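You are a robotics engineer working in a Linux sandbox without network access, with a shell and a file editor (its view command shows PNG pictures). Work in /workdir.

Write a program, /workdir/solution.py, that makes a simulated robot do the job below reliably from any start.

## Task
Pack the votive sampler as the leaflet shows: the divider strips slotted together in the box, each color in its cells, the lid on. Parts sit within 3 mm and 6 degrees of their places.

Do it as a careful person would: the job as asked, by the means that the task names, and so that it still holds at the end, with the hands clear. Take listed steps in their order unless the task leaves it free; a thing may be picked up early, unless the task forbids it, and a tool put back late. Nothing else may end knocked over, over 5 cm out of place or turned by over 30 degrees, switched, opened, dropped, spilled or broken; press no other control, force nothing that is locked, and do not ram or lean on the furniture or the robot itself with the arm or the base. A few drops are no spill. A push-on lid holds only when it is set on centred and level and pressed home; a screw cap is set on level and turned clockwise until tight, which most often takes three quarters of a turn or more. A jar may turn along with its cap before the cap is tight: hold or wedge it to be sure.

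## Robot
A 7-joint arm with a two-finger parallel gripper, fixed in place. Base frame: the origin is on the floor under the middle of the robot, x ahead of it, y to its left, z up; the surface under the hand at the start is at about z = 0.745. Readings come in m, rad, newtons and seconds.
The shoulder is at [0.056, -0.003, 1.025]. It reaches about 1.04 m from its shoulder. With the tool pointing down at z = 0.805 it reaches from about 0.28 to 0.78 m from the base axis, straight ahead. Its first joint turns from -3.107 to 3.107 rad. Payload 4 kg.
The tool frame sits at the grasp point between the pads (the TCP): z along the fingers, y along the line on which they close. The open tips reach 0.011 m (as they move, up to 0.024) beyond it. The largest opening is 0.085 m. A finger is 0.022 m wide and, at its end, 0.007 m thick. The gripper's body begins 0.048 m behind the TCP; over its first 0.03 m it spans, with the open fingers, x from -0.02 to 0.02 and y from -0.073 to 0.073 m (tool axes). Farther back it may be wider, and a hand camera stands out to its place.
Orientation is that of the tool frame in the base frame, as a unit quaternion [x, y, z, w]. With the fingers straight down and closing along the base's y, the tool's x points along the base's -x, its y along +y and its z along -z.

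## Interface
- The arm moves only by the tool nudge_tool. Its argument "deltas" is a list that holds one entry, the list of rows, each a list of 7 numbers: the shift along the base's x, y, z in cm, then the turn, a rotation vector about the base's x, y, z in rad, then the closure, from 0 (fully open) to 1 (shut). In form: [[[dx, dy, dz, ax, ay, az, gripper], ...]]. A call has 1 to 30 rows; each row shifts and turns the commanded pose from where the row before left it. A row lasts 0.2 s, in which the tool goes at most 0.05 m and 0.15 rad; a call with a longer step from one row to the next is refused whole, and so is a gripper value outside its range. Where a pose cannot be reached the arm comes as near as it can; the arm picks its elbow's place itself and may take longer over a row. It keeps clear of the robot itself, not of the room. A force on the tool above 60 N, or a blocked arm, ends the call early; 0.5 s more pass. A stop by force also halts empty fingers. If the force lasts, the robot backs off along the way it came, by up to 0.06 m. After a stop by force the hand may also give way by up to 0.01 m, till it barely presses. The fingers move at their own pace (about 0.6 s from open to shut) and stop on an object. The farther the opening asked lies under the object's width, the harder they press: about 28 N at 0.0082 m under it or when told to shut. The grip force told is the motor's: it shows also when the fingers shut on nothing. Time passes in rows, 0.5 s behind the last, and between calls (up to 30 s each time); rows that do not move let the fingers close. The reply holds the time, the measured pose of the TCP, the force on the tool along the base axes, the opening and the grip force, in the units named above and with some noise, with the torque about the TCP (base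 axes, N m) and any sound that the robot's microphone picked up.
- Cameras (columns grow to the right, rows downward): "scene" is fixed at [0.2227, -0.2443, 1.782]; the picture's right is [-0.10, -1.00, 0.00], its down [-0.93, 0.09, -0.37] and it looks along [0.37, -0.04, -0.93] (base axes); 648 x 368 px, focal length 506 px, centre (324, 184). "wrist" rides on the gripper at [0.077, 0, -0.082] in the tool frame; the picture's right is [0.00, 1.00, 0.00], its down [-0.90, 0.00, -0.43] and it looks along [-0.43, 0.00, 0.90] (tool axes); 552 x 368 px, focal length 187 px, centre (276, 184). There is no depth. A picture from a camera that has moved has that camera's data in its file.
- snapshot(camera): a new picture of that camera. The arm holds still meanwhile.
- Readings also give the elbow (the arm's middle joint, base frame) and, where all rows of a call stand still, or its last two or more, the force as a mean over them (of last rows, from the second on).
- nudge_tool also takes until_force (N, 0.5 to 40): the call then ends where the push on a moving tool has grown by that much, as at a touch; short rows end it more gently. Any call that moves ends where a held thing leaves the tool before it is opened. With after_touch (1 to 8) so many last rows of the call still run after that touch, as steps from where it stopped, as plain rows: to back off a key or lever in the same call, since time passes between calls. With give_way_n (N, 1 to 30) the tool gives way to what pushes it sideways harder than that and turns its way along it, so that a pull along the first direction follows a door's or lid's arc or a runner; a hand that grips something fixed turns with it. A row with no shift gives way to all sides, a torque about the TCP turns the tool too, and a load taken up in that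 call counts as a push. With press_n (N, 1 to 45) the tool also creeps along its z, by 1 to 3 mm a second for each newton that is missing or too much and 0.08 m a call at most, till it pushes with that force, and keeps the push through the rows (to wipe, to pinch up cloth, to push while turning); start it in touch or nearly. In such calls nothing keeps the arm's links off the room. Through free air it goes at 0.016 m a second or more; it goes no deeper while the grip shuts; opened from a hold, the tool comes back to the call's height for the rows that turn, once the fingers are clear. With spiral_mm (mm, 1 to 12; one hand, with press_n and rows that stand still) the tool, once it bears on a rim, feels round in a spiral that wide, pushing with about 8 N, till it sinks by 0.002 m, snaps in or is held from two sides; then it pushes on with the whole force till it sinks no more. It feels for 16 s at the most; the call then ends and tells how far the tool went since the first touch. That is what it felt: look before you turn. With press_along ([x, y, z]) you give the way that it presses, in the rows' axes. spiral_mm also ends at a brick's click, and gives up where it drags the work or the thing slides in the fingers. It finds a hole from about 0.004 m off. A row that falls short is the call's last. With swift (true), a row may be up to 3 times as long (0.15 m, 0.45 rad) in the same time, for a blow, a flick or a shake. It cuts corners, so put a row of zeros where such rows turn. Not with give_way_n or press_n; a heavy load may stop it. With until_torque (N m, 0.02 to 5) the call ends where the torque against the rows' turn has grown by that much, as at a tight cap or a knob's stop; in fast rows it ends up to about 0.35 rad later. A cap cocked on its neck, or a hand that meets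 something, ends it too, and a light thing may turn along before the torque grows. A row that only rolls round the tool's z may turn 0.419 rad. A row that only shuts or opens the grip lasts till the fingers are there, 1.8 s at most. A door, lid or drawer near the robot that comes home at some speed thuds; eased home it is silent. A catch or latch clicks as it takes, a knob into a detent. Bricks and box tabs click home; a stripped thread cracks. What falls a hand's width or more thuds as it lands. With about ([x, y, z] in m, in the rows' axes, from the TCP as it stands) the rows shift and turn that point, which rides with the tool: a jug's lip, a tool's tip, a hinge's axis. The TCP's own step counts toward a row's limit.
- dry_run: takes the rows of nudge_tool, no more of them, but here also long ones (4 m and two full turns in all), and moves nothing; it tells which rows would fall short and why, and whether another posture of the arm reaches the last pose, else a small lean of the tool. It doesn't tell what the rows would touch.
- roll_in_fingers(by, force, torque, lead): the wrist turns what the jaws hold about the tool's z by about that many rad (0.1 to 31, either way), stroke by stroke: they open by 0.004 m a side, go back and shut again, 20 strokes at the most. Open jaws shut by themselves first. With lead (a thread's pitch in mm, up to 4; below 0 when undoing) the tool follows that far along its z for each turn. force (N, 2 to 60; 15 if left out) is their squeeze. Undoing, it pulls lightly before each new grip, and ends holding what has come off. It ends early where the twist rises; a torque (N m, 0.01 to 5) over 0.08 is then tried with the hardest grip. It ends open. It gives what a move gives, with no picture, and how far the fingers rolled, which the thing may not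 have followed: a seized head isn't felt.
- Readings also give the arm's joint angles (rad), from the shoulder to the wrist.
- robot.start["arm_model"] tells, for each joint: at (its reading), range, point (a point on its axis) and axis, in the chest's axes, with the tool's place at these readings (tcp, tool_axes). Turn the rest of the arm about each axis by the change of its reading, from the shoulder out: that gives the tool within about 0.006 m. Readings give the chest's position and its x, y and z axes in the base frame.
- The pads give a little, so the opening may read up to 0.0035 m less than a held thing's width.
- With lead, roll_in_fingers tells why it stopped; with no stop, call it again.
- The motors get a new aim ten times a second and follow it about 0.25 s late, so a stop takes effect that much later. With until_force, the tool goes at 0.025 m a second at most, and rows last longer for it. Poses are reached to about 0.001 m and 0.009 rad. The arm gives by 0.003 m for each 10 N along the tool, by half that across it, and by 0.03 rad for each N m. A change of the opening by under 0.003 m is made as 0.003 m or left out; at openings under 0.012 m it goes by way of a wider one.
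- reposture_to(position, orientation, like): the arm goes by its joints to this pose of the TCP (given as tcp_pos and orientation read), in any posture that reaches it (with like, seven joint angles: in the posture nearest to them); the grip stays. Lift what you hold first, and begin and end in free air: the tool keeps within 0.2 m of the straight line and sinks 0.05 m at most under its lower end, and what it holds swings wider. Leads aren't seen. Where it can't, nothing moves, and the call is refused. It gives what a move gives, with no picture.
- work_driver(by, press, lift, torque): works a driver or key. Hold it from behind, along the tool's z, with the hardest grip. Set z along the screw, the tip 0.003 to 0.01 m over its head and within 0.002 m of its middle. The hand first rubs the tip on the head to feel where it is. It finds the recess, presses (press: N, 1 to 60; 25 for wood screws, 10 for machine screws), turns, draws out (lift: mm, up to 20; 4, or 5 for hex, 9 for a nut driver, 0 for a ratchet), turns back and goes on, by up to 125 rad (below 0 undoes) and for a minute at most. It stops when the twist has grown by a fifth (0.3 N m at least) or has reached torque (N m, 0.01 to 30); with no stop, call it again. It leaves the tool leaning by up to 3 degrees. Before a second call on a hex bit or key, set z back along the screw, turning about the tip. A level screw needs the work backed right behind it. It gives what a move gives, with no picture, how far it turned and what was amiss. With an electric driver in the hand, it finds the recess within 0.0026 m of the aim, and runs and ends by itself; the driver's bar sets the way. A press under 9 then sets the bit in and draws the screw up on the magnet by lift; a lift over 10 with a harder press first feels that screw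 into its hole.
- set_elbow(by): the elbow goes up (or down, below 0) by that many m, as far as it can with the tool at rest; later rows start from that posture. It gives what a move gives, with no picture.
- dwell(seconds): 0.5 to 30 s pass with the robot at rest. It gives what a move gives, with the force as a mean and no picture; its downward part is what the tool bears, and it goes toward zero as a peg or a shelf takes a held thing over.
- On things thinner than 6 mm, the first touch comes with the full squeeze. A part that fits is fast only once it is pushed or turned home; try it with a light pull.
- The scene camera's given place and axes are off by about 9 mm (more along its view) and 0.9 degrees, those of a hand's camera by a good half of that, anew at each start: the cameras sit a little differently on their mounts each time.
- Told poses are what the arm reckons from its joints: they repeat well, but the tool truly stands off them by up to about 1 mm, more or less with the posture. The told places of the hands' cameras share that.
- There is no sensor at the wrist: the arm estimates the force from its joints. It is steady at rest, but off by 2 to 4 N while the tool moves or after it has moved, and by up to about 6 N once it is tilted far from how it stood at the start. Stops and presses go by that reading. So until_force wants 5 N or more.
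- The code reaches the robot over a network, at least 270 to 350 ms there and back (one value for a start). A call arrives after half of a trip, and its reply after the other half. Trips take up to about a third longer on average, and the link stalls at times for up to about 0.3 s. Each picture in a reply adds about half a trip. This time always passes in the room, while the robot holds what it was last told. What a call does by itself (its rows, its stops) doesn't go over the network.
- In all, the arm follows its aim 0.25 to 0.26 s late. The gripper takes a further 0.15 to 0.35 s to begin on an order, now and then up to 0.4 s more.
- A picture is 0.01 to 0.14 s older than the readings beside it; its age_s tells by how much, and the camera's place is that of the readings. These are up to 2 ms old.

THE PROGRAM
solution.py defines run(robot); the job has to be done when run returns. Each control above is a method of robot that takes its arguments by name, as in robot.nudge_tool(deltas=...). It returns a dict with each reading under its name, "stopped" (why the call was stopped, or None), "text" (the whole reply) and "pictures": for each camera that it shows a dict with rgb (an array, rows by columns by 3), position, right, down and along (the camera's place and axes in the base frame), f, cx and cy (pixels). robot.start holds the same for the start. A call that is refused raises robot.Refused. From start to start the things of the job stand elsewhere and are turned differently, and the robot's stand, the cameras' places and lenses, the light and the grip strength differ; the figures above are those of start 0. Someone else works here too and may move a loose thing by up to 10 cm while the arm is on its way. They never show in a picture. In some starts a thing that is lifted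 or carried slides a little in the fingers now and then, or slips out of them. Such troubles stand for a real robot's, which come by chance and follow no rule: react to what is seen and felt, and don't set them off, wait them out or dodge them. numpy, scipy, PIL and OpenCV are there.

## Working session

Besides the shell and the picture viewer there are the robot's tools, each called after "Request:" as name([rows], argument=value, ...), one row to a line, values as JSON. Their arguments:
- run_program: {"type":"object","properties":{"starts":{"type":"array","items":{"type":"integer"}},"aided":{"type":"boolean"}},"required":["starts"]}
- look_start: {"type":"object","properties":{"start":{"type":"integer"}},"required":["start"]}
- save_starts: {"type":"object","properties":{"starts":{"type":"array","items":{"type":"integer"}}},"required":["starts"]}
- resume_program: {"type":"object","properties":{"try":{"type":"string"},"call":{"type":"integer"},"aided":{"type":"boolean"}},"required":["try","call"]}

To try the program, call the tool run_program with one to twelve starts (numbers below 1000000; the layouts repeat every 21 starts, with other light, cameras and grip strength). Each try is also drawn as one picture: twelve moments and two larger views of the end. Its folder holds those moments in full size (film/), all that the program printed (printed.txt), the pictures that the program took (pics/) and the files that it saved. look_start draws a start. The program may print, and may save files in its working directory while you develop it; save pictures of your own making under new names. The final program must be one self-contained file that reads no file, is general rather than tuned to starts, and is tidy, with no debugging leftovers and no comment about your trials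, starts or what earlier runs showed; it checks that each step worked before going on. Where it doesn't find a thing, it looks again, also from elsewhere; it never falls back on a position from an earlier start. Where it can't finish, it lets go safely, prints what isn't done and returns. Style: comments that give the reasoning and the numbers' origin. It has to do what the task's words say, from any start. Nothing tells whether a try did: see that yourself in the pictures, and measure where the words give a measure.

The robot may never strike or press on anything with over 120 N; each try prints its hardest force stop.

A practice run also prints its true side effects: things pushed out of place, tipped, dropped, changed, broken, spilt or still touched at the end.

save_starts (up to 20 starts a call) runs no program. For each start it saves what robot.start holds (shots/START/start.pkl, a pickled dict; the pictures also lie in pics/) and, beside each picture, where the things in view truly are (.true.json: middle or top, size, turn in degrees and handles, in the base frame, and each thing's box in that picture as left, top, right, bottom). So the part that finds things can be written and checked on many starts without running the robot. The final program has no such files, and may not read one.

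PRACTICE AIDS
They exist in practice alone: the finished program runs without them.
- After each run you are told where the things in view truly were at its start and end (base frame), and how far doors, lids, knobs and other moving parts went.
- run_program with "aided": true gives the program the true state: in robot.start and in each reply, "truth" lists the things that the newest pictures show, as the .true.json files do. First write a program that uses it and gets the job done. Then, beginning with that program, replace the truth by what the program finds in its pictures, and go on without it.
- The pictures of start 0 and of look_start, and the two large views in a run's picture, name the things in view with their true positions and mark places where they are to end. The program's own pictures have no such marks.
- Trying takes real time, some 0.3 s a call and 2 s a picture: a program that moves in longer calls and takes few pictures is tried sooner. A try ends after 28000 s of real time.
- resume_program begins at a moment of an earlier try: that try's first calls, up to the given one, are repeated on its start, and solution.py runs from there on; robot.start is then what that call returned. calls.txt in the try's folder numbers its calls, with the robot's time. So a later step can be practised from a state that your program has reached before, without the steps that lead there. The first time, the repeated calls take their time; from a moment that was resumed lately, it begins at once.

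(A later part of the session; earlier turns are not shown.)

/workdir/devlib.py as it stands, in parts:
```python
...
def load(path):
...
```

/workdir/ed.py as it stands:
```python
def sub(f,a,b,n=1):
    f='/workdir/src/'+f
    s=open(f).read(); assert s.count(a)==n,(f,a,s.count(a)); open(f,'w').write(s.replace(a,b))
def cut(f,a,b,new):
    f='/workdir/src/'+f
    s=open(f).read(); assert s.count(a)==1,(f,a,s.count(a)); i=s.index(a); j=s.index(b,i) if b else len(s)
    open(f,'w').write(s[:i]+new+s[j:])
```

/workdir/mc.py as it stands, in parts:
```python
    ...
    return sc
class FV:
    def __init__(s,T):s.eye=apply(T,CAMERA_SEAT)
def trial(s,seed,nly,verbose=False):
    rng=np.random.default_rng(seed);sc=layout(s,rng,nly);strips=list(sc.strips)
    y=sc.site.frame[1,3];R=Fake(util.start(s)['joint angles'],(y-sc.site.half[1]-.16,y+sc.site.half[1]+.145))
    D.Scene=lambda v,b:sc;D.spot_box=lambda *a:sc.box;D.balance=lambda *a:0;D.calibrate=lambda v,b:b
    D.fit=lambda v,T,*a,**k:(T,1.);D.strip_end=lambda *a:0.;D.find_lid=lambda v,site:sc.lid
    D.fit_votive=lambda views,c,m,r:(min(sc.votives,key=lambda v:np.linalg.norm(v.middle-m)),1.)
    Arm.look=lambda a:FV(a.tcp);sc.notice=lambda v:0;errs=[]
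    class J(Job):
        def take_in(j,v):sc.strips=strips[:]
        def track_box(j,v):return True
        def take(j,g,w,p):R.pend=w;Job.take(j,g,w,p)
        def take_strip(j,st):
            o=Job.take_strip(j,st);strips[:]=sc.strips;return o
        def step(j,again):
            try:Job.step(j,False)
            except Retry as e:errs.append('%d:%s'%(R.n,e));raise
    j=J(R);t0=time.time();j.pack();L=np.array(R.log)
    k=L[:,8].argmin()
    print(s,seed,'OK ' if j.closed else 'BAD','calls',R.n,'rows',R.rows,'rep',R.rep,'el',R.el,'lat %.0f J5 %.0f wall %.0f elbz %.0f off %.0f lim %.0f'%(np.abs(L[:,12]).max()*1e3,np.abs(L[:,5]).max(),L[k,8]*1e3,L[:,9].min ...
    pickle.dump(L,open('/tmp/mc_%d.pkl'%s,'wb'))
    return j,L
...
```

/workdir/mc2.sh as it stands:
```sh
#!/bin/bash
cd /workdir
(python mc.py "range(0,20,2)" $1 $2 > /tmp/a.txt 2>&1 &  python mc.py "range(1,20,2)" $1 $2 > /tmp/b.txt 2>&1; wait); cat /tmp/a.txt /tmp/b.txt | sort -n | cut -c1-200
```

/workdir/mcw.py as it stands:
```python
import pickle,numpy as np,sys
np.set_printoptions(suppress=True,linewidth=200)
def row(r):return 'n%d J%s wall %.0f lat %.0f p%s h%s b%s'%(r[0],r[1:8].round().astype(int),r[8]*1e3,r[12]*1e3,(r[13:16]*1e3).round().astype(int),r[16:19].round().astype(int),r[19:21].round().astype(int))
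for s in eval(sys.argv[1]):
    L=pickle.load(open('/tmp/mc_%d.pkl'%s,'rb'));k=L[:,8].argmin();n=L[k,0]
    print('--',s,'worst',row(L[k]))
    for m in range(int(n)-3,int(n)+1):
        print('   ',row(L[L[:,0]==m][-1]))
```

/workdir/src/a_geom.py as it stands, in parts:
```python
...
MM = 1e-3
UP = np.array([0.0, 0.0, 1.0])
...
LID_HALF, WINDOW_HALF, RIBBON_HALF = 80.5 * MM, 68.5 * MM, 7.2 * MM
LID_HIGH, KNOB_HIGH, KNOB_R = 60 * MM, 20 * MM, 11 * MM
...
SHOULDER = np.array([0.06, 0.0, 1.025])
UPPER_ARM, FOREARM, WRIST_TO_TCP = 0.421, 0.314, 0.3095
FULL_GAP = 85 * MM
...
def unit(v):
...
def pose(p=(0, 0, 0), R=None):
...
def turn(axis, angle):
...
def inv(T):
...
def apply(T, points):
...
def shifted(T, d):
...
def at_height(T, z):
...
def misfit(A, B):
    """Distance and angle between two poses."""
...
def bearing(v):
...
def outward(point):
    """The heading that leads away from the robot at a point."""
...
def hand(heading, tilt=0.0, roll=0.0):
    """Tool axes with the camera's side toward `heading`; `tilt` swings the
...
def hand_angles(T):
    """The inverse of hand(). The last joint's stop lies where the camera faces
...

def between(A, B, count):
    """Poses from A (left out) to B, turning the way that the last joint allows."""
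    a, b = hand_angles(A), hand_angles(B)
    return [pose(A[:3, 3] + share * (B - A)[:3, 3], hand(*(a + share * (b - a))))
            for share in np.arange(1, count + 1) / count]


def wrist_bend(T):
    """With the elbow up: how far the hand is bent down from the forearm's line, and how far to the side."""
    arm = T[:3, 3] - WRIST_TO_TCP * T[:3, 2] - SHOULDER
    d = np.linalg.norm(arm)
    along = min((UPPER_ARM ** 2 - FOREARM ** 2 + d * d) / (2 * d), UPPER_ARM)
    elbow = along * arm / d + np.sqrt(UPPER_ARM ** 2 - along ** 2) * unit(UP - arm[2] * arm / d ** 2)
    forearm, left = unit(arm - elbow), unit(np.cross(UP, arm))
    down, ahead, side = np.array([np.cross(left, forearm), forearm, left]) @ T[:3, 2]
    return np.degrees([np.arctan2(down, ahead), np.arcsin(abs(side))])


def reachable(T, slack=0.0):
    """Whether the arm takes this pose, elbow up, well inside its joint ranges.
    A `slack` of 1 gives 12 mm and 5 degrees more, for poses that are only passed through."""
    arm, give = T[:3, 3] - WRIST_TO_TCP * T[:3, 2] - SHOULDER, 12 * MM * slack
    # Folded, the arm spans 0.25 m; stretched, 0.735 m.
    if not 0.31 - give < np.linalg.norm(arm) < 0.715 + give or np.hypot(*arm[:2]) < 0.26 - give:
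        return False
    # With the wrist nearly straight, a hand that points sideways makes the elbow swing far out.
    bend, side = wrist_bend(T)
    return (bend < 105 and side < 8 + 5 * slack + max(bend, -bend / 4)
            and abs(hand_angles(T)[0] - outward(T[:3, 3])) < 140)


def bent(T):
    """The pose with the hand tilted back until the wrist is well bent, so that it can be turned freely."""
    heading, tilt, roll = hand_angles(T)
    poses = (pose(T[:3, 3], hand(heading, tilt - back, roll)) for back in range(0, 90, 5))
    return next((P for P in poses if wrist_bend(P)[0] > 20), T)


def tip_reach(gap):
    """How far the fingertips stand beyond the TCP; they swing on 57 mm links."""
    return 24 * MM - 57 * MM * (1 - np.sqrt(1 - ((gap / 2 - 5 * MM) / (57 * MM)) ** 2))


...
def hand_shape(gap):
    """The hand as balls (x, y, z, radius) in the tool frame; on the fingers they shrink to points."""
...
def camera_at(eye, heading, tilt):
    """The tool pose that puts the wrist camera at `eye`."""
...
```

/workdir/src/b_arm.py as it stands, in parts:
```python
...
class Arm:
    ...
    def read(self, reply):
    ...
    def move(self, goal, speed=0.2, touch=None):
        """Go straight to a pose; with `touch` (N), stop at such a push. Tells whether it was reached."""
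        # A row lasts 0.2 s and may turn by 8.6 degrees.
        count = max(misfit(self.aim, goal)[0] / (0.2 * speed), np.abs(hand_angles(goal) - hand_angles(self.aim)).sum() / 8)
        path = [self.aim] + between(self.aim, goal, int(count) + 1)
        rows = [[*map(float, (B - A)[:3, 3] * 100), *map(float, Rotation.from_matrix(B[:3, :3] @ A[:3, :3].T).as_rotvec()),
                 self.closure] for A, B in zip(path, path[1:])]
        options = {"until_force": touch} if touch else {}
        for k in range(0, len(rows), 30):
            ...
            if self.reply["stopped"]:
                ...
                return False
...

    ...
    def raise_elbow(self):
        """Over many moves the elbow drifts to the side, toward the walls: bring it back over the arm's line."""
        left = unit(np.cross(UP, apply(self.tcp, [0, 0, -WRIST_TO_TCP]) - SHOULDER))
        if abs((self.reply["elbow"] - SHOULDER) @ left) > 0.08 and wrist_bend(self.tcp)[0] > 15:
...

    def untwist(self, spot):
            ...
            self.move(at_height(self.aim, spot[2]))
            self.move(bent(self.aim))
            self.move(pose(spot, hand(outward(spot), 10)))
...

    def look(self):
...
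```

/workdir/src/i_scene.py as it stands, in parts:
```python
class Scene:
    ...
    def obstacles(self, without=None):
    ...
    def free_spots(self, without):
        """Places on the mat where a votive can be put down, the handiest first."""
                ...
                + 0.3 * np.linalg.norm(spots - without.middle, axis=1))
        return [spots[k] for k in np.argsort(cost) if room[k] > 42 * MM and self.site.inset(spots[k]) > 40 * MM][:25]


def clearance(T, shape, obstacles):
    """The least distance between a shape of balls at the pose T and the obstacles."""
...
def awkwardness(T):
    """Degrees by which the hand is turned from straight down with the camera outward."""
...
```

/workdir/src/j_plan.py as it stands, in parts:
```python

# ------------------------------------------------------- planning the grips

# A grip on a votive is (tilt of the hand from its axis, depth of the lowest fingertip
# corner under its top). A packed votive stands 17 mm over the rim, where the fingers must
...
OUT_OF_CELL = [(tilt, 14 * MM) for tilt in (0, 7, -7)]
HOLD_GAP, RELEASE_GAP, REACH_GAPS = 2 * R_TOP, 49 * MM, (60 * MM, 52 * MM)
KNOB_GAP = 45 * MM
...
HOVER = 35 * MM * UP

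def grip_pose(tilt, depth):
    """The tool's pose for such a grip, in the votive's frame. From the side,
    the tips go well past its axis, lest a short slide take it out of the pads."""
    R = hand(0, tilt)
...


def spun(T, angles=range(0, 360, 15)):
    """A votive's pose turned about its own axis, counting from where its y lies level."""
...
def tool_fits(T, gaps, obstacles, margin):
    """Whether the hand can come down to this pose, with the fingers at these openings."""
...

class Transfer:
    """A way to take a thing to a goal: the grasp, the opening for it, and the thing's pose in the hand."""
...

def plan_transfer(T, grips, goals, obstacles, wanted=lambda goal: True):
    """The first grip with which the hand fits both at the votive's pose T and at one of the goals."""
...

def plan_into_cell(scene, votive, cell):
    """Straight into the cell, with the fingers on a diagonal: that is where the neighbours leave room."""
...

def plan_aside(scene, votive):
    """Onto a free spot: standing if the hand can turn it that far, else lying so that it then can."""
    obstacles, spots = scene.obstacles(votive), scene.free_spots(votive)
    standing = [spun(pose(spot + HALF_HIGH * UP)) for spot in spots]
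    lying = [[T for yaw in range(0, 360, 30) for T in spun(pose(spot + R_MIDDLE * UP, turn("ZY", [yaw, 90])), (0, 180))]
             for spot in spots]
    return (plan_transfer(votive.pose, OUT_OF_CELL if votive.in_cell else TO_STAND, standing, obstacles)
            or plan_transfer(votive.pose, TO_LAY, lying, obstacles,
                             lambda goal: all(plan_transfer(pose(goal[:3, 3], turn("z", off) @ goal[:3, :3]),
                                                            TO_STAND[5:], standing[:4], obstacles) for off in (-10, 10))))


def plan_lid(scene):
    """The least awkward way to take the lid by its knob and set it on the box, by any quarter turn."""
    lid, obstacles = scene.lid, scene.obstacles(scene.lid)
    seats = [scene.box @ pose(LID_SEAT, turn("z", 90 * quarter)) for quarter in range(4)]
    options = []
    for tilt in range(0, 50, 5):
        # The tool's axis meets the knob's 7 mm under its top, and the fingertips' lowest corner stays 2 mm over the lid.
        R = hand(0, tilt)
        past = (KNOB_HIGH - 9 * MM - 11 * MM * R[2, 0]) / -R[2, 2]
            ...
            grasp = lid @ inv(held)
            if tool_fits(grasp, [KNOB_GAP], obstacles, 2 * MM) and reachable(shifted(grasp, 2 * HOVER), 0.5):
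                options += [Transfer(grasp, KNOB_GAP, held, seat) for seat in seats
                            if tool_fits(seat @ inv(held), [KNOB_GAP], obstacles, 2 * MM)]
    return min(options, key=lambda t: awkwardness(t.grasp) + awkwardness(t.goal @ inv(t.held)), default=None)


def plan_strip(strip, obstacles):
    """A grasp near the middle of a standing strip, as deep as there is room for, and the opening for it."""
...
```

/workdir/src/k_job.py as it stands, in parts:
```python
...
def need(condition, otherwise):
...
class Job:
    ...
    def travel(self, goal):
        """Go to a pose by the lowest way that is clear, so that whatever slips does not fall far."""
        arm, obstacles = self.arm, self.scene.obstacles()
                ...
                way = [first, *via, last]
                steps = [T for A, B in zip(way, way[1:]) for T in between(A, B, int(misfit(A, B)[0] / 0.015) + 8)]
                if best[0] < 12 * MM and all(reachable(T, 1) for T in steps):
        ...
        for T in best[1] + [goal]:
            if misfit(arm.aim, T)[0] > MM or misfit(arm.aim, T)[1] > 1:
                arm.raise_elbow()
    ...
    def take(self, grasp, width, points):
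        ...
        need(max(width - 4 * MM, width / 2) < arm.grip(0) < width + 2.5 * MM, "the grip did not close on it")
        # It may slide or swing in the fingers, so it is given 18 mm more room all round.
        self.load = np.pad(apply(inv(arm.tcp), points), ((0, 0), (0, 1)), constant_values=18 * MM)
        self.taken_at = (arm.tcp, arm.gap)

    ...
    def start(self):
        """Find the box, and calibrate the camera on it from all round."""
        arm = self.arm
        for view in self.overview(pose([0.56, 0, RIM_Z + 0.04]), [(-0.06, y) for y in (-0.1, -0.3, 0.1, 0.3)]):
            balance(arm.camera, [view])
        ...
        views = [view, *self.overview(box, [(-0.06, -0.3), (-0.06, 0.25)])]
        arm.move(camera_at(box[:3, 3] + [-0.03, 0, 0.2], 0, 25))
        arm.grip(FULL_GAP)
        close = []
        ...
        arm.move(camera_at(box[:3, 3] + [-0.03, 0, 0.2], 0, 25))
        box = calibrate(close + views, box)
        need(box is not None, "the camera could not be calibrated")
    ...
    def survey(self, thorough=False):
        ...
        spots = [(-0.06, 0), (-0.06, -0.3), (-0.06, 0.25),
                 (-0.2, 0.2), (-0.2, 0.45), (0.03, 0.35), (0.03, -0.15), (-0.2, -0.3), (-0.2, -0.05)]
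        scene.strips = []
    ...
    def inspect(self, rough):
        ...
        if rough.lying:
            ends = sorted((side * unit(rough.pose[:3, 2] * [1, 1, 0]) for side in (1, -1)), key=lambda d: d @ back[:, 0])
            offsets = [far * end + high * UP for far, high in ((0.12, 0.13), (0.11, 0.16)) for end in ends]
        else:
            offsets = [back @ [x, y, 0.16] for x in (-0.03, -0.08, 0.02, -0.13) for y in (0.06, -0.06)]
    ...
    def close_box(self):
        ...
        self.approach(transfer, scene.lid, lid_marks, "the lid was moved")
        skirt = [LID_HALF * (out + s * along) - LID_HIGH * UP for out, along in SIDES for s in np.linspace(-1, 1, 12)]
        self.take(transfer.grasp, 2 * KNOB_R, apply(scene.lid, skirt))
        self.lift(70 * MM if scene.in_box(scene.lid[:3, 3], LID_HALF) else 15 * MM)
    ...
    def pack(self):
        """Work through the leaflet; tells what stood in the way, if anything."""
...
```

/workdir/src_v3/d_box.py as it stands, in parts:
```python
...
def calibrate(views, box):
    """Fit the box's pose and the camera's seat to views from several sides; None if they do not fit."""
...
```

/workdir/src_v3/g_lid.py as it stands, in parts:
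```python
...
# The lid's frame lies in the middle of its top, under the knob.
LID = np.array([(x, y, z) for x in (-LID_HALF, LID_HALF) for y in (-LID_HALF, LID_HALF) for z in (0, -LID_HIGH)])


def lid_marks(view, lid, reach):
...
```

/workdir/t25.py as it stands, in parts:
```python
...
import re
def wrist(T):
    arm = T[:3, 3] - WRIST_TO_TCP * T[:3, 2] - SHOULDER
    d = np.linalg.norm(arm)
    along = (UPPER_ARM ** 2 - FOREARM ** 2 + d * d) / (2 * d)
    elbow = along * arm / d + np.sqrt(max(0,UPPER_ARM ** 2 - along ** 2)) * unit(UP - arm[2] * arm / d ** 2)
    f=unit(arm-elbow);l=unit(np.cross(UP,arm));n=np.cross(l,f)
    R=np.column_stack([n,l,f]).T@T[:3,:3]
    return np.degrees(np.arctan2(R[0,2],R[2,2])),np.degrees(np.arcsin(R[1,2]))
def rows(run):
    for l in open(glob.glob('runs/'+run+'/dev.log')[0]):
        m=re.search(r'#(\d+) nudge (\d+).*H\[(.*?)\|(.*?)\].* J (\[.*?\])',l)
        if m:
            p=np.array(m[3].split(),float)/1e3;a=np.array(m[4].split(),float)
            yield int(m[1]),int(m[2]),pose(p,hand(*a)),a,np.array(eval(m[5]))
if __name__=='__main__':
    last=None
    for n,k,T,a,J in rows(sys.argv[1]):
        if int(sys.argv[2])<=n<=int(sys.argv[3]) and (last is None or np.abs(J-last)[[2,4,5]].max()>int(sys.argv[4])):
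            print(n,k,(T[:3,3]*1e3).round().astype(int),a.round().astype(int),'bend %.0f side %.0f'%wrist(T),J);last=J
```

```bash
cd /workdir && python - <<'E'
from ed import *
sub('a_geom.py','''    # With the wrist nearly straight, a hand that points sideways makes the elbow swing far out.
    bend, side = wrist_bend(T)
    return (bend < 105 and side < 8 + 5 * slack + max(bend, -bend / 4)''','''    # A hand that points sideways makes the elbow swing far out, the sooner the straighter the wrist is.
    bend, side = wrist_bend(T)
    return (bend < 105 and side < 8 + 5 * slack + min(max(bend, -bend / 4), 22)''')
s=open('mc.py').read()
s=s.replace("        def step(j,again):","""        def travel(j,goal):
            try:Job.travel(j,goal)
            except Retry as e:
                f=lambda T:'%s %s b%s'%((T[:3,3]*1e3).round(),hand_angles(T).round(),wrist_bend(T).round())
                errs.append('travel '+f(j.arm.aim)+' -> '+f(goal)+' load %s'%(j.load is not None));pickle.dump((s,seed,nly,R.n),open('/tmp/fail.pkl','wb'));raise
        def inspect(j,v):
            j.last='%s %s'%((v.middle*1e3).round(),'yaw %.0f'%bearing(v.pose[:3,2]) if v.lying else 'st');return Job.inspect(j,v)
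        def step(j,again):""").replace("errs.append('%d:%s'%(R.n,e));raise","errs.append('%d:%s %s'%(R.n,e,getattr(j,'last','')));j.closed=None;raise Stop").replace("class FV:","class Stop(Exception):pass\nclass FV:")
s=s.replace("j.pack();L=","\n    with suppress(Stop):j.pack()\n    L=").replace("t0=time.time();\n","t0=time.time()\n")
open('mc.py','w').write(s)
E
sed -i 's/cut -c1-200/cut -c1-300/' mc2.sh; ./mc2.sh 0 2
```

```text
0 0 OK  calls 305 rows 1438 rep 0 el 10 lat 167 J5 52 wall 208 elbz 1113 off 0 lim 12 31s []
1 1 OK  calls 310 rows 1507 rep 0 el 15 lat 179 J5 67 wall 145 elbz 1179 off 0 lim 10 31s []
2 2 OK  calls 305 rows 1476 rep 0 el 10 lat 156 J5 48 wall 194 elbz 1150 off 0 lim 11 31s []
3 3 BAD calls 306 rows 1407 rep 0 el 10 lat 168 J5 50 wall 206 elbz 1102 off 0 lim 9 31s ['travel [ 659. -617.  857.] [-69.  35.   0.] b[47. 16.] -> [ 630. -220.  916.] [90. 35.  0.] b[106.  28.] load True', '306:no clear way was found [600.  -0. 778.] st']
4 4 OK  calls 308 rows 1531 rep 0 el 13 lat 187 J5 52 wall 106 elbz 1191 off 0 lim 11 31s []
5 5 BAD calls 247 rows 1191 rep 0 el 11 lat 193 J5 61 wall 91 elbz 1158 off 0 lim 9 52s ['247:a pink votive cannot be gripped [670.  17. 774.] yaw 19']
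6 6 BAD calls 825 rows 2740 rep 0 el 15 lat 192 J5 67 wall 150 elbz 1150 off 0 lim 12 114s []
7 7 OK  calls 308 rows 1466 rep 0 el 11 lat 179 J5 55 wall 206 elbz 1149 off 0 lim 10 31s []
8 8 OK  calls 305 rows 1422 rep 0 el 9 lat 223 J5 60 wall 211 elbz 1169 off 0 lim 14 27s []
9 9 OK  calls 348 rows 1676 rep 0 el 15 lat 181 J5 45 wall 163 elbz 1124 off 0 lim 10 36s []
10 10 BAD calls 156 rows 774 rep 0 el 6 lat 165 J5 38 wall 271 elbz 1166 off 0 lim 20 12s ['156:a pink votive cannot be gripped [ 753. -181.  774.] yaw 49']
11 11 OK  calls 324 rows 1554 rep 0 el 13 lat 192 J5 52 wall 285 elbz 1163 off 0 lim 11 39s []
12 12 OK  calls 312 rows 1496 rep 0 el 12 lat 159 J5 50 wall 146 elbz 1129 off 0 lim 12 26s []
13 13 BAD calls 261 rows 1248 rep 0 el 6 lat 171 J5 50 wall 221 elbz 1138 off 0 lim 11 42s ['261:a pink votive cannot be gripped [665.  50. 774.] yaw -5']
14 14 BAD calls 176 rows 845 rep 0 el 10 lat 155 J5 45 wall 319 elbz 1217 off 0 lim 14 14s ['176:there was no place to look from [818. 210. 765.] yaw -102']
15 15 OK  calls 307 rows 1477 rep 0 el 12 lat 142 J5 48 wall 229 elbz 1138 off 0 lim 10 28s []
16 16 BAD calls 192 rows 941 rep 0 el 7 lat 150 J5 50 wall 155 elbz 1158 off 0 lim 16 16s ['192:a green votive cannot be gripped [863. 179. 765.] yaw -45']
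17 17 BAD calls 249 rows 1171 rep 0 el 11 lat 179 J5 50 wall 147 elbz 1156 off 0 lim 11 30s ['travel [298. 119. 817.] [-67.  35.  -0.] b[39. 28.] -> [345.  49. 831.] [120.   7.   0.] b[31.  6.] load False', '249:no clear way was found [344.  51. 769.] st']
18 18 OK  calls 304 rows 1412 rep 0 el 8 lat 163 J5 58 wall 314 elbz 1143 off 0 lim 11 24s []
19 19 OK  calls 326 rows 1567 rep 0 el 12 lat 160 J5 65 wall 267 elbz 1133 off 0 lim 12 32s []
```

```bash
cd /workdir && cat > t28.py <<'E'
from mc import *
j,L=trial(17,17,2);arm=j.arm;sc=j.scene
goal=pose([.345,.049,.831],hand(120,7));middle=pose(apply(sc.box,[-.05,0,0]),hand(0,10));obs=sc.obstacles();shape=hand_shape(round(arm.gap,3))
for z in (.817,.86,.9,.977):
    first,last=(at_height(T,max(z,T[2,3])) for T in (arm.aim,goal))
    for via in ([],[at_height(middle,z)]):
        way=[first,*via,last]
        steps=[T for A,B in zip(way,way[1:]) for T in between(A,B,int(misfit(A,B)[0]/.015)+8)]
        print(z,''.join('.' if reachable(T,1) else 'X' for T in steps),min(clearance(T,shape,obs) for T in steps))
        for T in steps:
            if not reachable(T,1):
                a=T[:3,3]-WRIST_TO_TCP*T[:3,2]-SHOULDER;print('   ',np.linalg.norm(a),np.hypot(*a[:2]),wrist_bend(T),hand_angles(T));break
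E
python t28.py
```

```text
17 17 BAD calls 249 rows 1171 rep 0 el 11 lat 179 J5 50 wall 147 elbz 1156 off 0 lim 11 36s ['travel [298. 119. 817.] [-67.  35.  -0.] b[39. 28.] -> [345.  49. 831.] [120.   7.   0.] b[31.  6.] load False', '249:no clear way was found [344.  51. 769.] st']
0.817 XXXXXXXXXX... 0.004906005384665755
    0.2883248668103179 0.2833390959717824 [26.2878 29.9342] [-52.3884  32.8462  -0.    ]
0.817 ...XXXXXXXXXXXXXXXX....................................... -0.007222307861727444
    0.29302672603880564 0.2877991082212697 [24.7832 29.8642] [-58.4099  31.875   -0.    ]
0.86 .XXXXXXXXX... 0.038976156930496074
    0.25911815841309577 0.23856196237836122 [23.4784 30.3849] [-38.0227  30.6923  -0.    ]
0.86 ....XXXXXXXXXXXXX......................................... 0.028887469425877936
    0.2965275785789599 0.27914545284492837 [31.3035 29.9614] [-56.3238  31.0937  -0.    ]
0.9 .XXXXXXXX.... 0.07889571548221426
    0.27718921193074697 0.23856196237836122 [34.5706 30.3849] [-38.0227  30.6923  -0.    ]
0.9 .......XXXXXXX............................................ 0.06797502324736451
    0.29710989531550086 0.25856694627981386 [32.119  28.7481] [-50.0656  28.75    -0.    ]
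0.977 .XXXXXXXX.... 0.09408788235854985
    0.3232634601284573 0.23856196237836122 [54.3131 30.3849] [-38.0227  30.6923  -0.    ]
0.977 ...........X.............................................. 0.07145457242866286
    0.33866151294366764 0.24759534766526145 [41.9507 23.366 ] [-41.7213  25.625   -0.    ]
```

```bash
cd /workdir && python - <<'E'
from ed import *
cut('a_geom.py','def between(','def wrist_bend(','''def wrist(T):
    """The middle of the wrist, from the shoulder."""
    return T[:3, 3] - WRIST_TO_TCP * T[:3, 2] - SHOULDER


def between(A, B, count):
    """Poses from A (left out) to B. The wrist goes round the robot on an arc, which keeps it in reach,
    the TCP rises evenly, and the hand turns the way that the last joint allows."""
    ends = [[np.hypot(*wrist(T)[:2]), bearing(wrist(T)), T[2, 3], *hand_angles(T)] for T in (A, B)]
    poses = []
    for radius, direction, z, *angles in np.linspace(*ends, count + 1)[1:]:
        R = hand(*angles)
        poses.append(at_height(pose(SHOULDER + radius * turn("z", direction)[:, 0] + WRIST_TO_TCP * R[:, 2], R), z))
    return poses


def spaced(A, B, length, angle):
    """The way from A to B in steps no longer than `length` and `angle`."""
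    rough = np.array([A, *between(A, B, 8)])[:, :3, 3]
    longest = np.linalg.norm(np.diff(rough, axis=0), axis=1).max()
    return between(A, B, int(max(8 * longest / length, np.abs(hand_angles(B) - hand_angles(A)).sum() / angle)) + 1)


''')
sub('a_geom.py','''    arm = T[:3, 3] - WRIST_TO_TCP * T[:3, 2] - SHOULDER
    d =''','''    arm = wrist(T)
    d =''')
sub('a_geom.py','arm, give = T[:3, 3] - WRIST_TO_TCP * T[:3, 2] - SHOULDER, 12','arm, give = wrist(T), 12')
sub('a_geom.py','return (bend < 105 and','return (bend < 105 + 5 * slack and')
cut('b_arm.py','        # A row lasts 0.2 s','        rows = ','''        # A row lasts 0.2 s and may turn by 8.6 degrees.
        path = [self.aim] + spaced(self.aim, goal, 0.2 * speed, 8)
''')
sub('b_arm.py','Go straight to a pose;','Go to a pose;')
sub('b_arm.py','apply(self.tcp, [0, 0, -WRIST_TO_TCP]) - SHOULDER','wrist(self.tcp)')
sub('k_job.py','between(A, B, int(misfit(A, B)[0] / 0.015) + 8)','spaced(A, B, 12 * MM, 5)')
sub('k_job.py','''            ends = sorted((side * unit(rough.pose[:3, 2] * [1, 1, 0]) for side in (1, -1)), key=lambda d: d @ back[:, 0])
            offsets = [far * end + high * UP for far, high in ((0.12, 0.13), (0.11, 0.16)) for end in ends]
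''','''            # The hand looks most easily toward the robot, so the far end is tried first.
            ends = sorted((side * unit(rough.pose[:3, 2] * [1, 1, 0]) for side in (1, -1)), key=lambda d: -d @ back[:, 0])
            offsets = [far * turn("z", aside) @ end + high * UP
                       for aside in (0, 25, -25, 45, -45) for far, high in ((0.12, 0.13), (0.11, 0.16)) for end in ends]
''')
cut('j_plan.py','def plan_transfer(','def plan_into_cell(','''def find_grasp(T, grip, obstacles):
    """The least awkward way to take a votive at T with a grip, and the opening for it; None if there is no room."""
    grasps = sorted((frame @ grip for frame in spun(T)), key=awkwardness)
    return next(((grasp, gap) for gap, margin in zip(REACH_GAPS, (4 * MM, TIGHT)) for grasp in grasps
                 if tool_fits(grasp, (gap, HOLD_GAP), obstacles, margin)), None)


def fitting_goals(grip, goals, obstacles):
    """The goals at which the hand can let go of that grip. They come in groups, of which the first is liked best."""
    return (goal for group in goals for goal in sorted(group, key=lambda goal: awkwardness(goal @ grip))
            if tool_fits(goal @ grip, (HOLD_GAP, RELEASE_GAP), obstacles, TIGHT))


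def plan_transfer(T, grips, goals, obstacles, wanted=lambda goal: True):
    """The first grip with which the hand fits both at the votive's pose T and at one of the goals."""
    for grip in grips:
        found = find_grasp(T, grip, obstacles)
        for goal in filter(wanted, fitting_goals(grip, goals, obstacles)) if found else []:
            return Transfer(*found, inv(grip), goal)
    return None


''')
cut('j_plan.py','def plan_aside(','def plan_lid(','''def plan_aside(scene, votive):
    """Onto a free spot: standing if the hand can turn it that far, else lying so that it then can."""
    obstacles, spots = scene.obstacles(votive), scene.free_spots(votive)
    standing = [spun(pose(spot + HALF_HIGH * UP)) for spot in spots]
    transfer = plan_transfer(votive.pose, OUT_OF_CELL if votive.in_cell else TO_STAND + TO_RAISE, standing, obstacles)
    if transfer:
        return transfer
    grips = [grip for grip in TO_RAISE if next(fitting_goals(grip, standing, obstacles), None) is not None]
    lying = [[T for yaw in range(0, 360, 30) for T in spun(pose(spot + R_MIDDLE * UP, turn("ZY", [yaw, 90])), (0, 180))]
             for spot in spots[:40]]

    def can_be_raised(goal):
        """Also if it rolls round a little."""
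        rolled = (pose(goal[:3, 3], turn("z", off) @ goal[:3, :3]) for off in (-10, 10))
        return all(any(find_grasp(T, grip, obstacles) for grip in grips) for T in rolled)

    return plan_transfer(votive.pose, TO_LAY, lying, obstacles, can_be_raised)


''')
s=open('src/j_plan.py').read()
a=s.index('# A grip on a votive is');b=s.index('HOLD_GAP, RELEASE_GAP');c=s.index('def grip_pose');d=s.index('def spun')
s=s[:a]+s[b:c].rstrip()+'''
TIGHT = 1.2 * MM                        # the least room for the fingers; the cells leave them 3 mm at best


'''+s[c:d].replace('''"""The tool's pose for such a grip, in the votive's frame. From the side,
    the tips go well past its axis, lest a short slide take it out of the pads."""''','''"""The tool's pose in a votive's frame, tilted from its axis, with the fingertips' lowest corner `depth` under
    its top. From the side, the tips go well past the axis, lest a short slide take it out of the pads."""''')+'''# A packed votive stands 17 mm over the rim, where the fingers must stay:
# the shallow grip lets it down the last 3 mm between the opening pads.
INTO_CELL = [grip_pose(tilt, 19 * MM) for tilt in (0, 7, -7, 14, 21, 28)]
OUT_OF_CELL = [grip_pose(tilt, 14 * MM) for tilt in (0, 7, -7)]
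TO_STAND = [grip_pose(tilt, 30 * MM) for tilt in (0, 15, -15, 30, 40)]
# A lying votive is raised by a quarter turn of the hand, within its tilts of -43 to 67 degrees.
TO_RAISE = [grip_pose(tilt, 33 * MM) for tilt in (60, -35, 65, -30, -42, 52)]
TO_LAY = [grip_pose(side * tilt, 33 * MM) for tilt in (90, 105, 75, 120, 130) for side in (1, -1)]


'''+s[d:]
open('src/j_plan.py','w').write(s)
sub('i_scene.py','> 40 * MM][:25]','> 40 * MM]')
sub('j_plan.py','''if tool_fits(seat @ inv(held), [KNOB_GAP], obstacles, 2 * MM)]''','''if tool_fits(seat @ inv(held), [KNOB_GAP], obstacles, 2 * MM)
                            and reachable(shifted(seat @ inv(held), 2 * HOVER), 0.5)]''')
E
./mc2.sh 0 2
```

```text
0 0 OK  calls 306 rows 1473 rep 0 el 10 lat 171 J5 54 wall 200 elbz 1110 off 0 lim 11 28s []
1 1 OK  calls 309 rows 1507 rep 0 el 13 lat 155 J5 65 wall 151 elbz 1196 off 0 lim 10 28s []
2 2 OK  calls 303 rows 1490 rep 0 el 9 lat 151 J5 47 wall 195 elbz 1155 off 0 lim 11 30s []
3 3 BAD calls 307 rows 1456 rep 0 el 9 lat 156 J5 65 wall 208 elbz 1101 off 0 lim 9 29s ['travel [ 659. -617.  857.] [-69.  35.  -0.] b[47. 16.] -> [ 630. -220.  916.] [90. 35.  0.] b[106.  28.] load True', '307:no clear way was found [630. -30. 778.] st']
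4 4 OK  calls 307 rows 1478 rep 0 el 12 lat 204 J5 55 wall 69 elbz 1178 off 0 lim 11 30s []
5 5 OK  calls 327 rows 1573 rep 0 el 14 lat 163 J5 51 wall 159 elbz 1166 off 0 lim 9 35s []
6 6 OK  calls 341 rows 1635 rep 0 el 13 lat 155 J5 56 wall 214 elbz 1153 off 0 lim 12 34s []
7 7 OK  calls 305 rows 1450 rep 0 el 11 lat 151 J5 47 wall 261 elbz 1156 off 0 lim 11 29s []
8 8 OK  calls 308 rows 1473 rep 0 el 10 lat 192 J5 49 wall 239 elbz 1175 off 0 lim 14 33s []
9 9 OK  calls 347 rows 1675 rep 0 el 13 lat 158 J5 64 wall 133 elbz 1124 off 0 lim 10 34s []
10 10 BAD calls 153 rows 784 rep 0 el 3 lat 159 J5 37 wall 260 elbz 1167 off 0 lim 20 12s ['153:a pink votive cannot be gripped [ 753. -181.  774.] yaw 49']
11 11 OK  calls 322 rows 1548 rep 0 el 11 lat 172 J5 50 wall 210 elbz 1161 off 0 lim 11 28s []
12 12 OK  calls 308 rows 1475 rep 0 el 12 lat 147 J5 50 wall 146 elbz 1128 off 0 lim 12 30s []
13 13 OK  calls 339 rows 1583 rep 0 el 8 lat 167 J5 49 wall 220 elbz 1139 off 0 lim 9 33s []
14 14 BAD calls 176 rows 858 rep 0 el 9 lat 146 J5 44 wall 282 elbz 1220 off 0 lim 14 15s ['176:a green votive cannot be gripped [818. 210. 765.] yaw -102']
15 15 OK  calls 309 rows 1464 rep 0 el 14 lat 144 J5 47 wall 247 elbz 1132 off 0 lim 9 30s []
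16 16 BAD calls 194 rows 946 rep 0 el 9 lat 127 J5 47 wall 155 elbz 1161 off 0 lim 16 17s ['194:a green votive cannot be gripped [863. 179. 765.] yaw -45']
17 17 OK  calls 327 rows 1562 rep 0 el 15 lat 247 J5 57 wall 148 elbz 1170 off 0 lim 12 32s []
18 18 OK  calls 304 rows 1421 rep 0 el 8 lat 166 J5 53 wall 295 elbz 1141 off 0 lim 11 28s []
19 19 OK  calls 326 rows 1550 rep 0 el 13 lat 157 J5 64 wall 171 elbz 1138 off 0 lim 10 29s []
```

```bash
cd /workdir && python - <<'E'
from ed import *
sub('j_plan.py','''# ------------------------------------------------------- planning the grips
''','''# ---------------------------------------------------------------- planning
''') if '# ------------------------------------------------------- planning the grips\n' in open('src/j_plan.py').read() else 0
sub('j_plan.py','''class Transfer:''','''def find_way(scene, start, goal, shape, without=None):
    """The corners of the lowest way that is clear, so that whatever slips does not fall far; None if there is none."""
    obstacles, middle = scene.obstacles(without), pose(apply(scene.box, [-0.05, 0, 0]), hand(0, 10))
    best = (0.0, None)
    for z in min(start[2, 3], goal[2, 3]) + np.array([0, 10, 20, 30, 45, 60, 75, 90, 110, 130, 160]) * MM:
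        first, last = (at_height(T, max(z, T[2, 3])) for T in (start, goal))
        for via in ([], [bent(first), bent(last)], [bent(first), at_height(middle, z), bent(last)]):
            way = [first, *via, last]
            steps = [T for A, B in zip(way, way[1:]) for T in spaced(A, B, 12 * MM, 5)]
            if all(reachable(T, 1) for T in steps):
                best = max(best, (min(clearance(T, shape, obstacles) for T in steps), way), key=lambda b: b[0])
            if best[0] > 12 * MM:
                return way
    return best[1]


def load_shape(points):
    """Points of a held thing as balls. It may slide or swing in the fingers, so it is given 18 mm more all round."""
    return np.pad(points, ((0, 0), (0, 1)), constant_values=18 * MM)


class Transfer:''')
cut('j_plan.py','''            if tool_fits(grasp, [KNOB_GAP]''','def plan_strip','''            if tool_fits(grasp, [KNOB_GAP], obstacles, 2 * MM):
                options += [Transfer(grasp, KNOB_GAP, held, seat) for seat in seats
                            if tool_fits(seat @ inv(held), [KNOB_GAP], obstacles, 2 * MM)]
    options.sort(key=lambda t: awkwardness(t.grasp) + awkwardness(t.goal @ inv(t.held)))
    return next((t for t in options if find_way(scene, shifted(t.grasp, HOVER), shifted(t.goal, 2 * HOVER) @ inv(t.held),
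                                                load_shape(apply(t.held, SKIRT)), lid)), None)


''')
sub('g_lid.py','''for z in (0, -LID_HIGH)])
''','''for z in (0, -LID_HIGH)])
SKIRT = np.array([LID_HALF * (out + s * along) - LID_HIGH * UP for out, along in SIDES for s in np.linspace(-1, 1, 12)])
''')
sub('k_job.py','''        skirt = [LID_HALF * (out + s * along) - LID_HIGH * UP for out, along in SIDES for s in np.linspace(-1, 1, 12)]
''','')
sub('k_job.py','apply(scene.lid, skirt)','apply(scene.lid, SKIRT)')
sub('k_job.py','''        # It may slide or swing in the fingers, so it is given 18 mm more room all round.
        self.load = np.pad(apply(inv(arm.tcp), points), ((0, 0), (0, 1)), constant_values=18 * MM)
''','''        self.load = load_shape(apply(inv(arm.tcp), points))
''')
cut('k_job.py','''        """Go to a pose by the lowest way''','''            if misfit(arm.aim, T)[0] > MM''','''        """Go to a pose, round whatever is in the way."""
        arm, shape = self.arm, hand_shape(round(self.arm.gap, 3))
        way = find_way(self.scene, arm.aim, goal, shape if self.load is None else np.vstack([shape, self.load]))
        need(way, "no clear way was found")
        for T in way + [goal]:
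''')
sub('k_job.py','(-0.2, 0.45)','(-0.2, 0.42)')
sub('k_job.py','(-0.1, -0.3, 0.1, 0.3)','(-0.1, -0.3, 0.1)')
cut('k_job.py','''        arm.move(camera_at(box[:3, 3] + [-0.03, 0, 0.2], 0, 25))
        arm.grip''','''        box = calibrate(''','''        away, close = outward(box[:3, 3]), []
        above = camera_at(box[:3, 3] + [-0.03, 0, 0.2], away, 20)
        arm.move(above)
        arm.grip(FULL_GAP)
        for swing, tilt in ((0, 25), (100, 25), (100, 0), (0, 0), (-100, 0), (-100, 25)):
            eye = box[:3, 3] + 0.152 * UP + turn("z", away + swing)[:, 0] * (-0.03 if tilt else 0.03)
            arm.raise_elbow()
            arm.move(camera_at(eye, away + swing, tilt))
            close.append(arm.look())
        arm.move(above)
''')
E
./mc2.sh 1 2
```

```text
0 100 OK  calls 325 rows 1495 rep 0 el 13 lat 183 J5 58 wall 240 elbz 1152 off 0 lim 11 22s []
1 101 OK  calls 326 rows 1568 rep 0 el 13 lat 170 J5 44 wall 239 elbz 1189 off 0 lim 11 25s []
2 102 BAD calls 312 rows 1512 rep 0 el 13 lat 172 J5 65 wall 126 elbz 1167 off 0 lim 11 25s ['travel [ 617. -511.  856.] [-51.  10.  -0.] b[76.  2.] -> [ 628. -159.  915.] [-15.  10.   0.] b[53.  0.] load True', '312:no clear way was found [630.  20. 778.] st']
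3 103 OK  calls 326 rows 1587 rep 0 el 10 lat 156 J5 61 wall 207 elbz 1152 off 0 lim 11 27s []
4 104 OK  calls 330 rows 1626 rep 0 el 15 lat 176 J5 66 wall 238 elbz 1178 off 0 lim 11 28s []
5 105 OK  calls 348 rows 1686 rep 0 el 15 lat 179 J5 67 wall 228 elbz 1168 off 0 lim 11 29s []
6 106 OK  calls 341 rows 1630 rep 0 el 11 lat 172 J5 49 wall 197 elbz 1179 off 0 lim 12 29s []
7 107 BAD calls 234 rows 1132 rep 0 el 12 lat 257 J5 137 wall 37 elbz 960 off 238 lim 0 17s ['travel [590. 126. 862.] [112.  -5.  -1.] b[55.  4.] -> [596. 122. 863.] [112.  -5.   0.] b[57.  5.] load False', '234:a pose was out of reach [610. 150. 778.] st']
8 108 OK  calls 307 rows 1441 rep 0 el 11 lat 206 J5 51 wall 255 elbz 1151 off 0 lim 11 29s []
9 109 OK  calls 380 rows 1749 rep 0 el 13 lat 172 J5 61 wall 212 elbz 1165 off 0 lim 10 31s []
10 110 OK  calls 323 rows 1553 rep 0 el 10 lat 211 J5 55 wall 279 elbz 1167 off 0 lim 12 28s []
11 111 OK  calls 308 rows 1511 rep 0 el 14 lat 184 J5 50 wall 211 elbz 1140 off 0 lim 11 32s []
12 112 BAD calls 284 rows 1353 rep 0 el 13 lat 145 J5 68 wall 149 elbz 1120 off 0 lim 12 25s ['travel [556.  94. 827.] [135.  52.   0.] b[107.  29.] -> [496.  89. 841.] [12. 25. -0.] b[0. 0.] load False', '284:no clear way was found [550. 100. 778.] st']
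13 113 BAD calls 328 rows 1506 rep 0 el 14 lat 193 J5 61 wall 216 elbz 1139 off 0 lim 8 27s ['travel [ 633. -575.  857.] [-45.  20.  -0.] b[65.  0.] -> [ 625. -160.  916.] [-0. 20.  0.] b[37.  6.] load True', '328:no clear way was found [438. 163. 769.] st']
14 114 BAD calls 196 rows 954 rep 0 el 11 lat 164 J5 50 wall 202 elbz 1237 off 0 lim 14 14s ['196:a green votive cannot be gripped [818. 210. 765.] yaw 157']
15 115 OK  calls 344 rows 1597 rep 0 el 15 lat 160 J5 47 wall 204 elbz 1173 off 0 lim 10 26s []
16 116 BAD calls 195 rows 943 rep 0 el 10 lat 128 J5 47 wall 165 elbz 1167 off 0 lim 18 13s ['195:a green votive cannot be gripped [863. 179. 765.] yaw 108']
17 117 OK  calls 316 rows 1568 rep 0 el 18 lat 247 J5 57 wall 96 elbz 1189 off 0 lim 11 26s []
18 118 OK  calls 321 rows 1475 rep 0 el 10 lat 205 J5 55 wall 178 elbz 1150 off 0 lim 11 25s []
19 119 OK  calls 308 rows 1463 rep 0 el 14 lat 180 J5 47 wall 235 elbz 1144 off 0 lim 12 24s []
```

```bash
cd /workdir && python - <<'E'
from ed import *
cut('a_geom.py','def bent(','def tip_reach','''def eased(T):
    """The pose with the hand tilted toward upright until it can be turned freely: wrist bent down, and little to the side."""
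    heading, tilt, roll = hand_angles(T)
    for share in np.linspace(1, 0, 11):
        P = pose(T[:3, 3], hand(heading, share * tilt, share * roll))
        bend, side = wrist_bend(P)
        if bend > 20 and side < 15 and reachable(P, 1):
            return P
    return T


''')
sub('b_arm.py','bent(self.aim)','eased(self.aim)')
sub('j_plan.py','[bent(first), bent(last)], [bent(first), at_height(middle, z), bent(last)]','[eased(first), eased(last)], [eased(first), at_height(middle, z), eased(last)]')
E
cat > t28.py <<'E'
from mc import *
j,L=trial(2,102,2);arm=j.arm;sc=j.scene
goal=pose([.628,-.159,.915],hand(-15,10));obs=sc.obstacles();shape=np.vstack([hand_shape(round(arm.gap,3)),j.load])
for z in (.86,.9,.94,.977):
    first,last=(at_height(T,max(z,T[2,3])) for T in (arm.aim,goal))
    steps=spaced(first,last,.012,5)
    print(z,''.join('.' if reachable(T,1) else 'X' for T in steps),[round(min(clearance(T,shape,[o]) for T in steps),3) for o in obs])
E
python t28.py & python mc.py "[7]" 1 2; wait; python - <<'E'
import pickle,numpy as np
exec(open('/workdir/mcw.py').read().split('for s in')[0])
L=pickle.load(open('/tmp/mc_7.pkl','rb'))
for m in range(215,235):
    r=L[L[:,0]==m]
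    if len(r):print(row(r[-1]))
E
```

```text
7 107 BAD calls 234 rows 1132 rep 0 el 12 lat 257 J5 137 wall 37 elbz 960 off 238 lim 0 16s ['travel [590. 126. 862.] [112.  -5.  -1.] b[55.  4.] -> [596. 122. 863.] [112.  -5.   0.] b[57.  5.] load False', '234:a pose was out of reach [610. 150. 778.] st']
2 102 BAD calls 314 rows 1513 rep 0 el 13 lat 165 J5 64 wall 125 elbz 1167 off 0 lim 11 26s ['travel [ 617. -511.  856.] [-51.  10.  -0.] b[76.  2.] -> [ 628. -159.  915.] [-15.  10.   0.] b[53.  0.] load True', '314:no clear way was found [630.  20. 778.] st']
0.86 ................................. [np.float64(0.011), np.float64(0.002), np.float64(0.07), np.float64(0.153), np.float64(0.459), np.float64(0.084), np.float64(0.011), np.float64(0.017), np.float64(0.006), np.float64(0.013), np.float64(0.0), np.float64(0.008), np.float64(-0.004), np.float64(0.005), np.float64(-0.008), np.float64(-0.009), np.float64(-0.016), np.float64(-0.019), np.float64(-0.008), np.float64(-0.013), np.float64(-0.021), np.float64(-0.01), np.float64(-0.015), np.float64(-0.021)]
0.9 ................................. [np.float64(0.05), np.float64(0.041), np.float64(0.083), np.float64(0.153), np.float64(0.459), np.float64(0.084), np.float64(0.038), np.float64(0.04), np.float64(0.036), np.float64(0.038), np.float64(0.035), np.float64(0.037), np.float64(0.034), np.float64(0.036), np.float64(0.014), np.float64(-0.005), np.float64(-0.007), np.float64(-0.008), np.float64(-0.004), np.float64(-0.006), np.float64(-0.008), np.float64(-0.005), np.float64(-0.007), np.float64(-0.009)]
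0.94 XX............................... [np.float64(0.09), np.float64(0.081), np.float64(0.1), np.float64(0.153), np.float64(0.459), np.float64(0.084), np.float64(0.073), np.float64(0.073), np.float64(0.073), np.float64(0.073), np.float64(0.073), np.float64(0.073), np.float64(0.073), np.float64(0.073), np.float64(0.047), np.float64(0.021), np.float64(0.022), np.float64(0.022), np.float64(0.022), np.float64(0.022), np.float64(0.022), np.float64(0.022), np.float64(0.022), np.float64(0.022)]
0.977 XXXX............................. [np.float64(0.127), np.float64(0.118), np.float64(0.119), np.float64(0.153), np.float64(0.459), np.float64(0.084), np.float64(0.11), np.float64(0.11), np.float64(0.11), np.float64(0.11), np.float64(0.11), np.float64(0.11), np.float64(0.11), np.float64(0.11), np.float64(0.084), np.float64(0.058), np.float64(0.058), np.float64(0.059), np.float64(0.059), np.float64(0.059), np.float64(0.059), np.float64(0.059), np.float64(0.059), np.float64(0.059)]
n215 J[ 28  69  23  48 -14  96  19] wall 174 lat 48 p[560 156 784] h[ 30 -30   0] b[95  5]
n216 J[ 28  69  23  48 -14  96  19] wall 174 lat 48 p[560 156 784] h[ 30 -30   0] b[95  5]
n217 J[ 28  68  24  47 -13  97  19] wall 175 lat 47 p[560 156 799] h[ 30 -30   0] b[96  5]
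n218 J[ 28  65  24  46 -13 100  19] wall 178 lat 46 p[560 156 829] h[ 30 -30   0] b[99  5]
n219 J[-36  70 -56 131  -3 -50  63] wall 547 lat -250 p[602 145 829] h[30 60  0] b[-59  24]
n220 J[-36  72 -55 131  -2 -51  63] wall 546 lat -252 p[602 145 819] h[30 60  0] b[-60  24]
n221 J[-36  73 -55 130  -1 -52  64] wall 545 lat -253 p[602 145 811] h[30 60  0] b[-62  24]
n222 J[-35  77 -53 129   2 -53  64] wall 542 lat -256 p[602 145 786] h[30 60  0] b[-65  24]
n223 J[-35  77 -53 129   2 -53  64] wall 542 lat -256 p[602 145 786] h[30 60  0] b[-65  24]
n224 J[-36  71 -56 131  -3 -50  63] wall 547 lat -251 p[602 145 826] h[30 60  0] b[-59  24]
n225 J[-36  71 -56 131  -3 -50  63] wall 547 lat -251 p[602 145 826] h[30 60  0] b[-59  24]
n226 J[-36  71 -56 131  -3 -50  63] wall 547 lat -251 p[602 145 826] h[30 60  0] b[-59  24]
n227 J[  -5   35  -29  116 -113  -17  117] wall 381 lat -89 p[557 135 841] h[15 25  0] b[7 0]
n228 J[  -5   35  -29  116 -113  -17  117] wall 381 lat -89 p[557 135 841] h[15 25  0] b[7 0]
n229 J[ -15   86 -109   79  -87 -113  175] wall 474 lat -225 p[595 122 863] h[59 -3 -4] b[57  5]
n230 J[ -15   86 -109   79  -87 -113  175] wall 473 lat -224 p[595 122 863] h[59 -3 -4] b[57  5]
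n231 J[ -15   85 -108   79  -88 -112  175] wall 475 lat -226 p[595 122 863] h[59 -3 -4] b[57  5]
n232 J[   9  100 -134    2 -137 -117  175] wall 306 lat -9 p[597 344 947] h[ 38 -12  95] b[-178   61]
n233 J[-133  -87  -64   82  -88  114  118] wall 40 lat 222 p[573 129 862] h[82 -4 -1] b[58  4]
n234 J[-133  -88  -64   82  -90  112  148] wall 42 lat 222 p[590 126 862] h[112  -5  -1] b[55  4]
```

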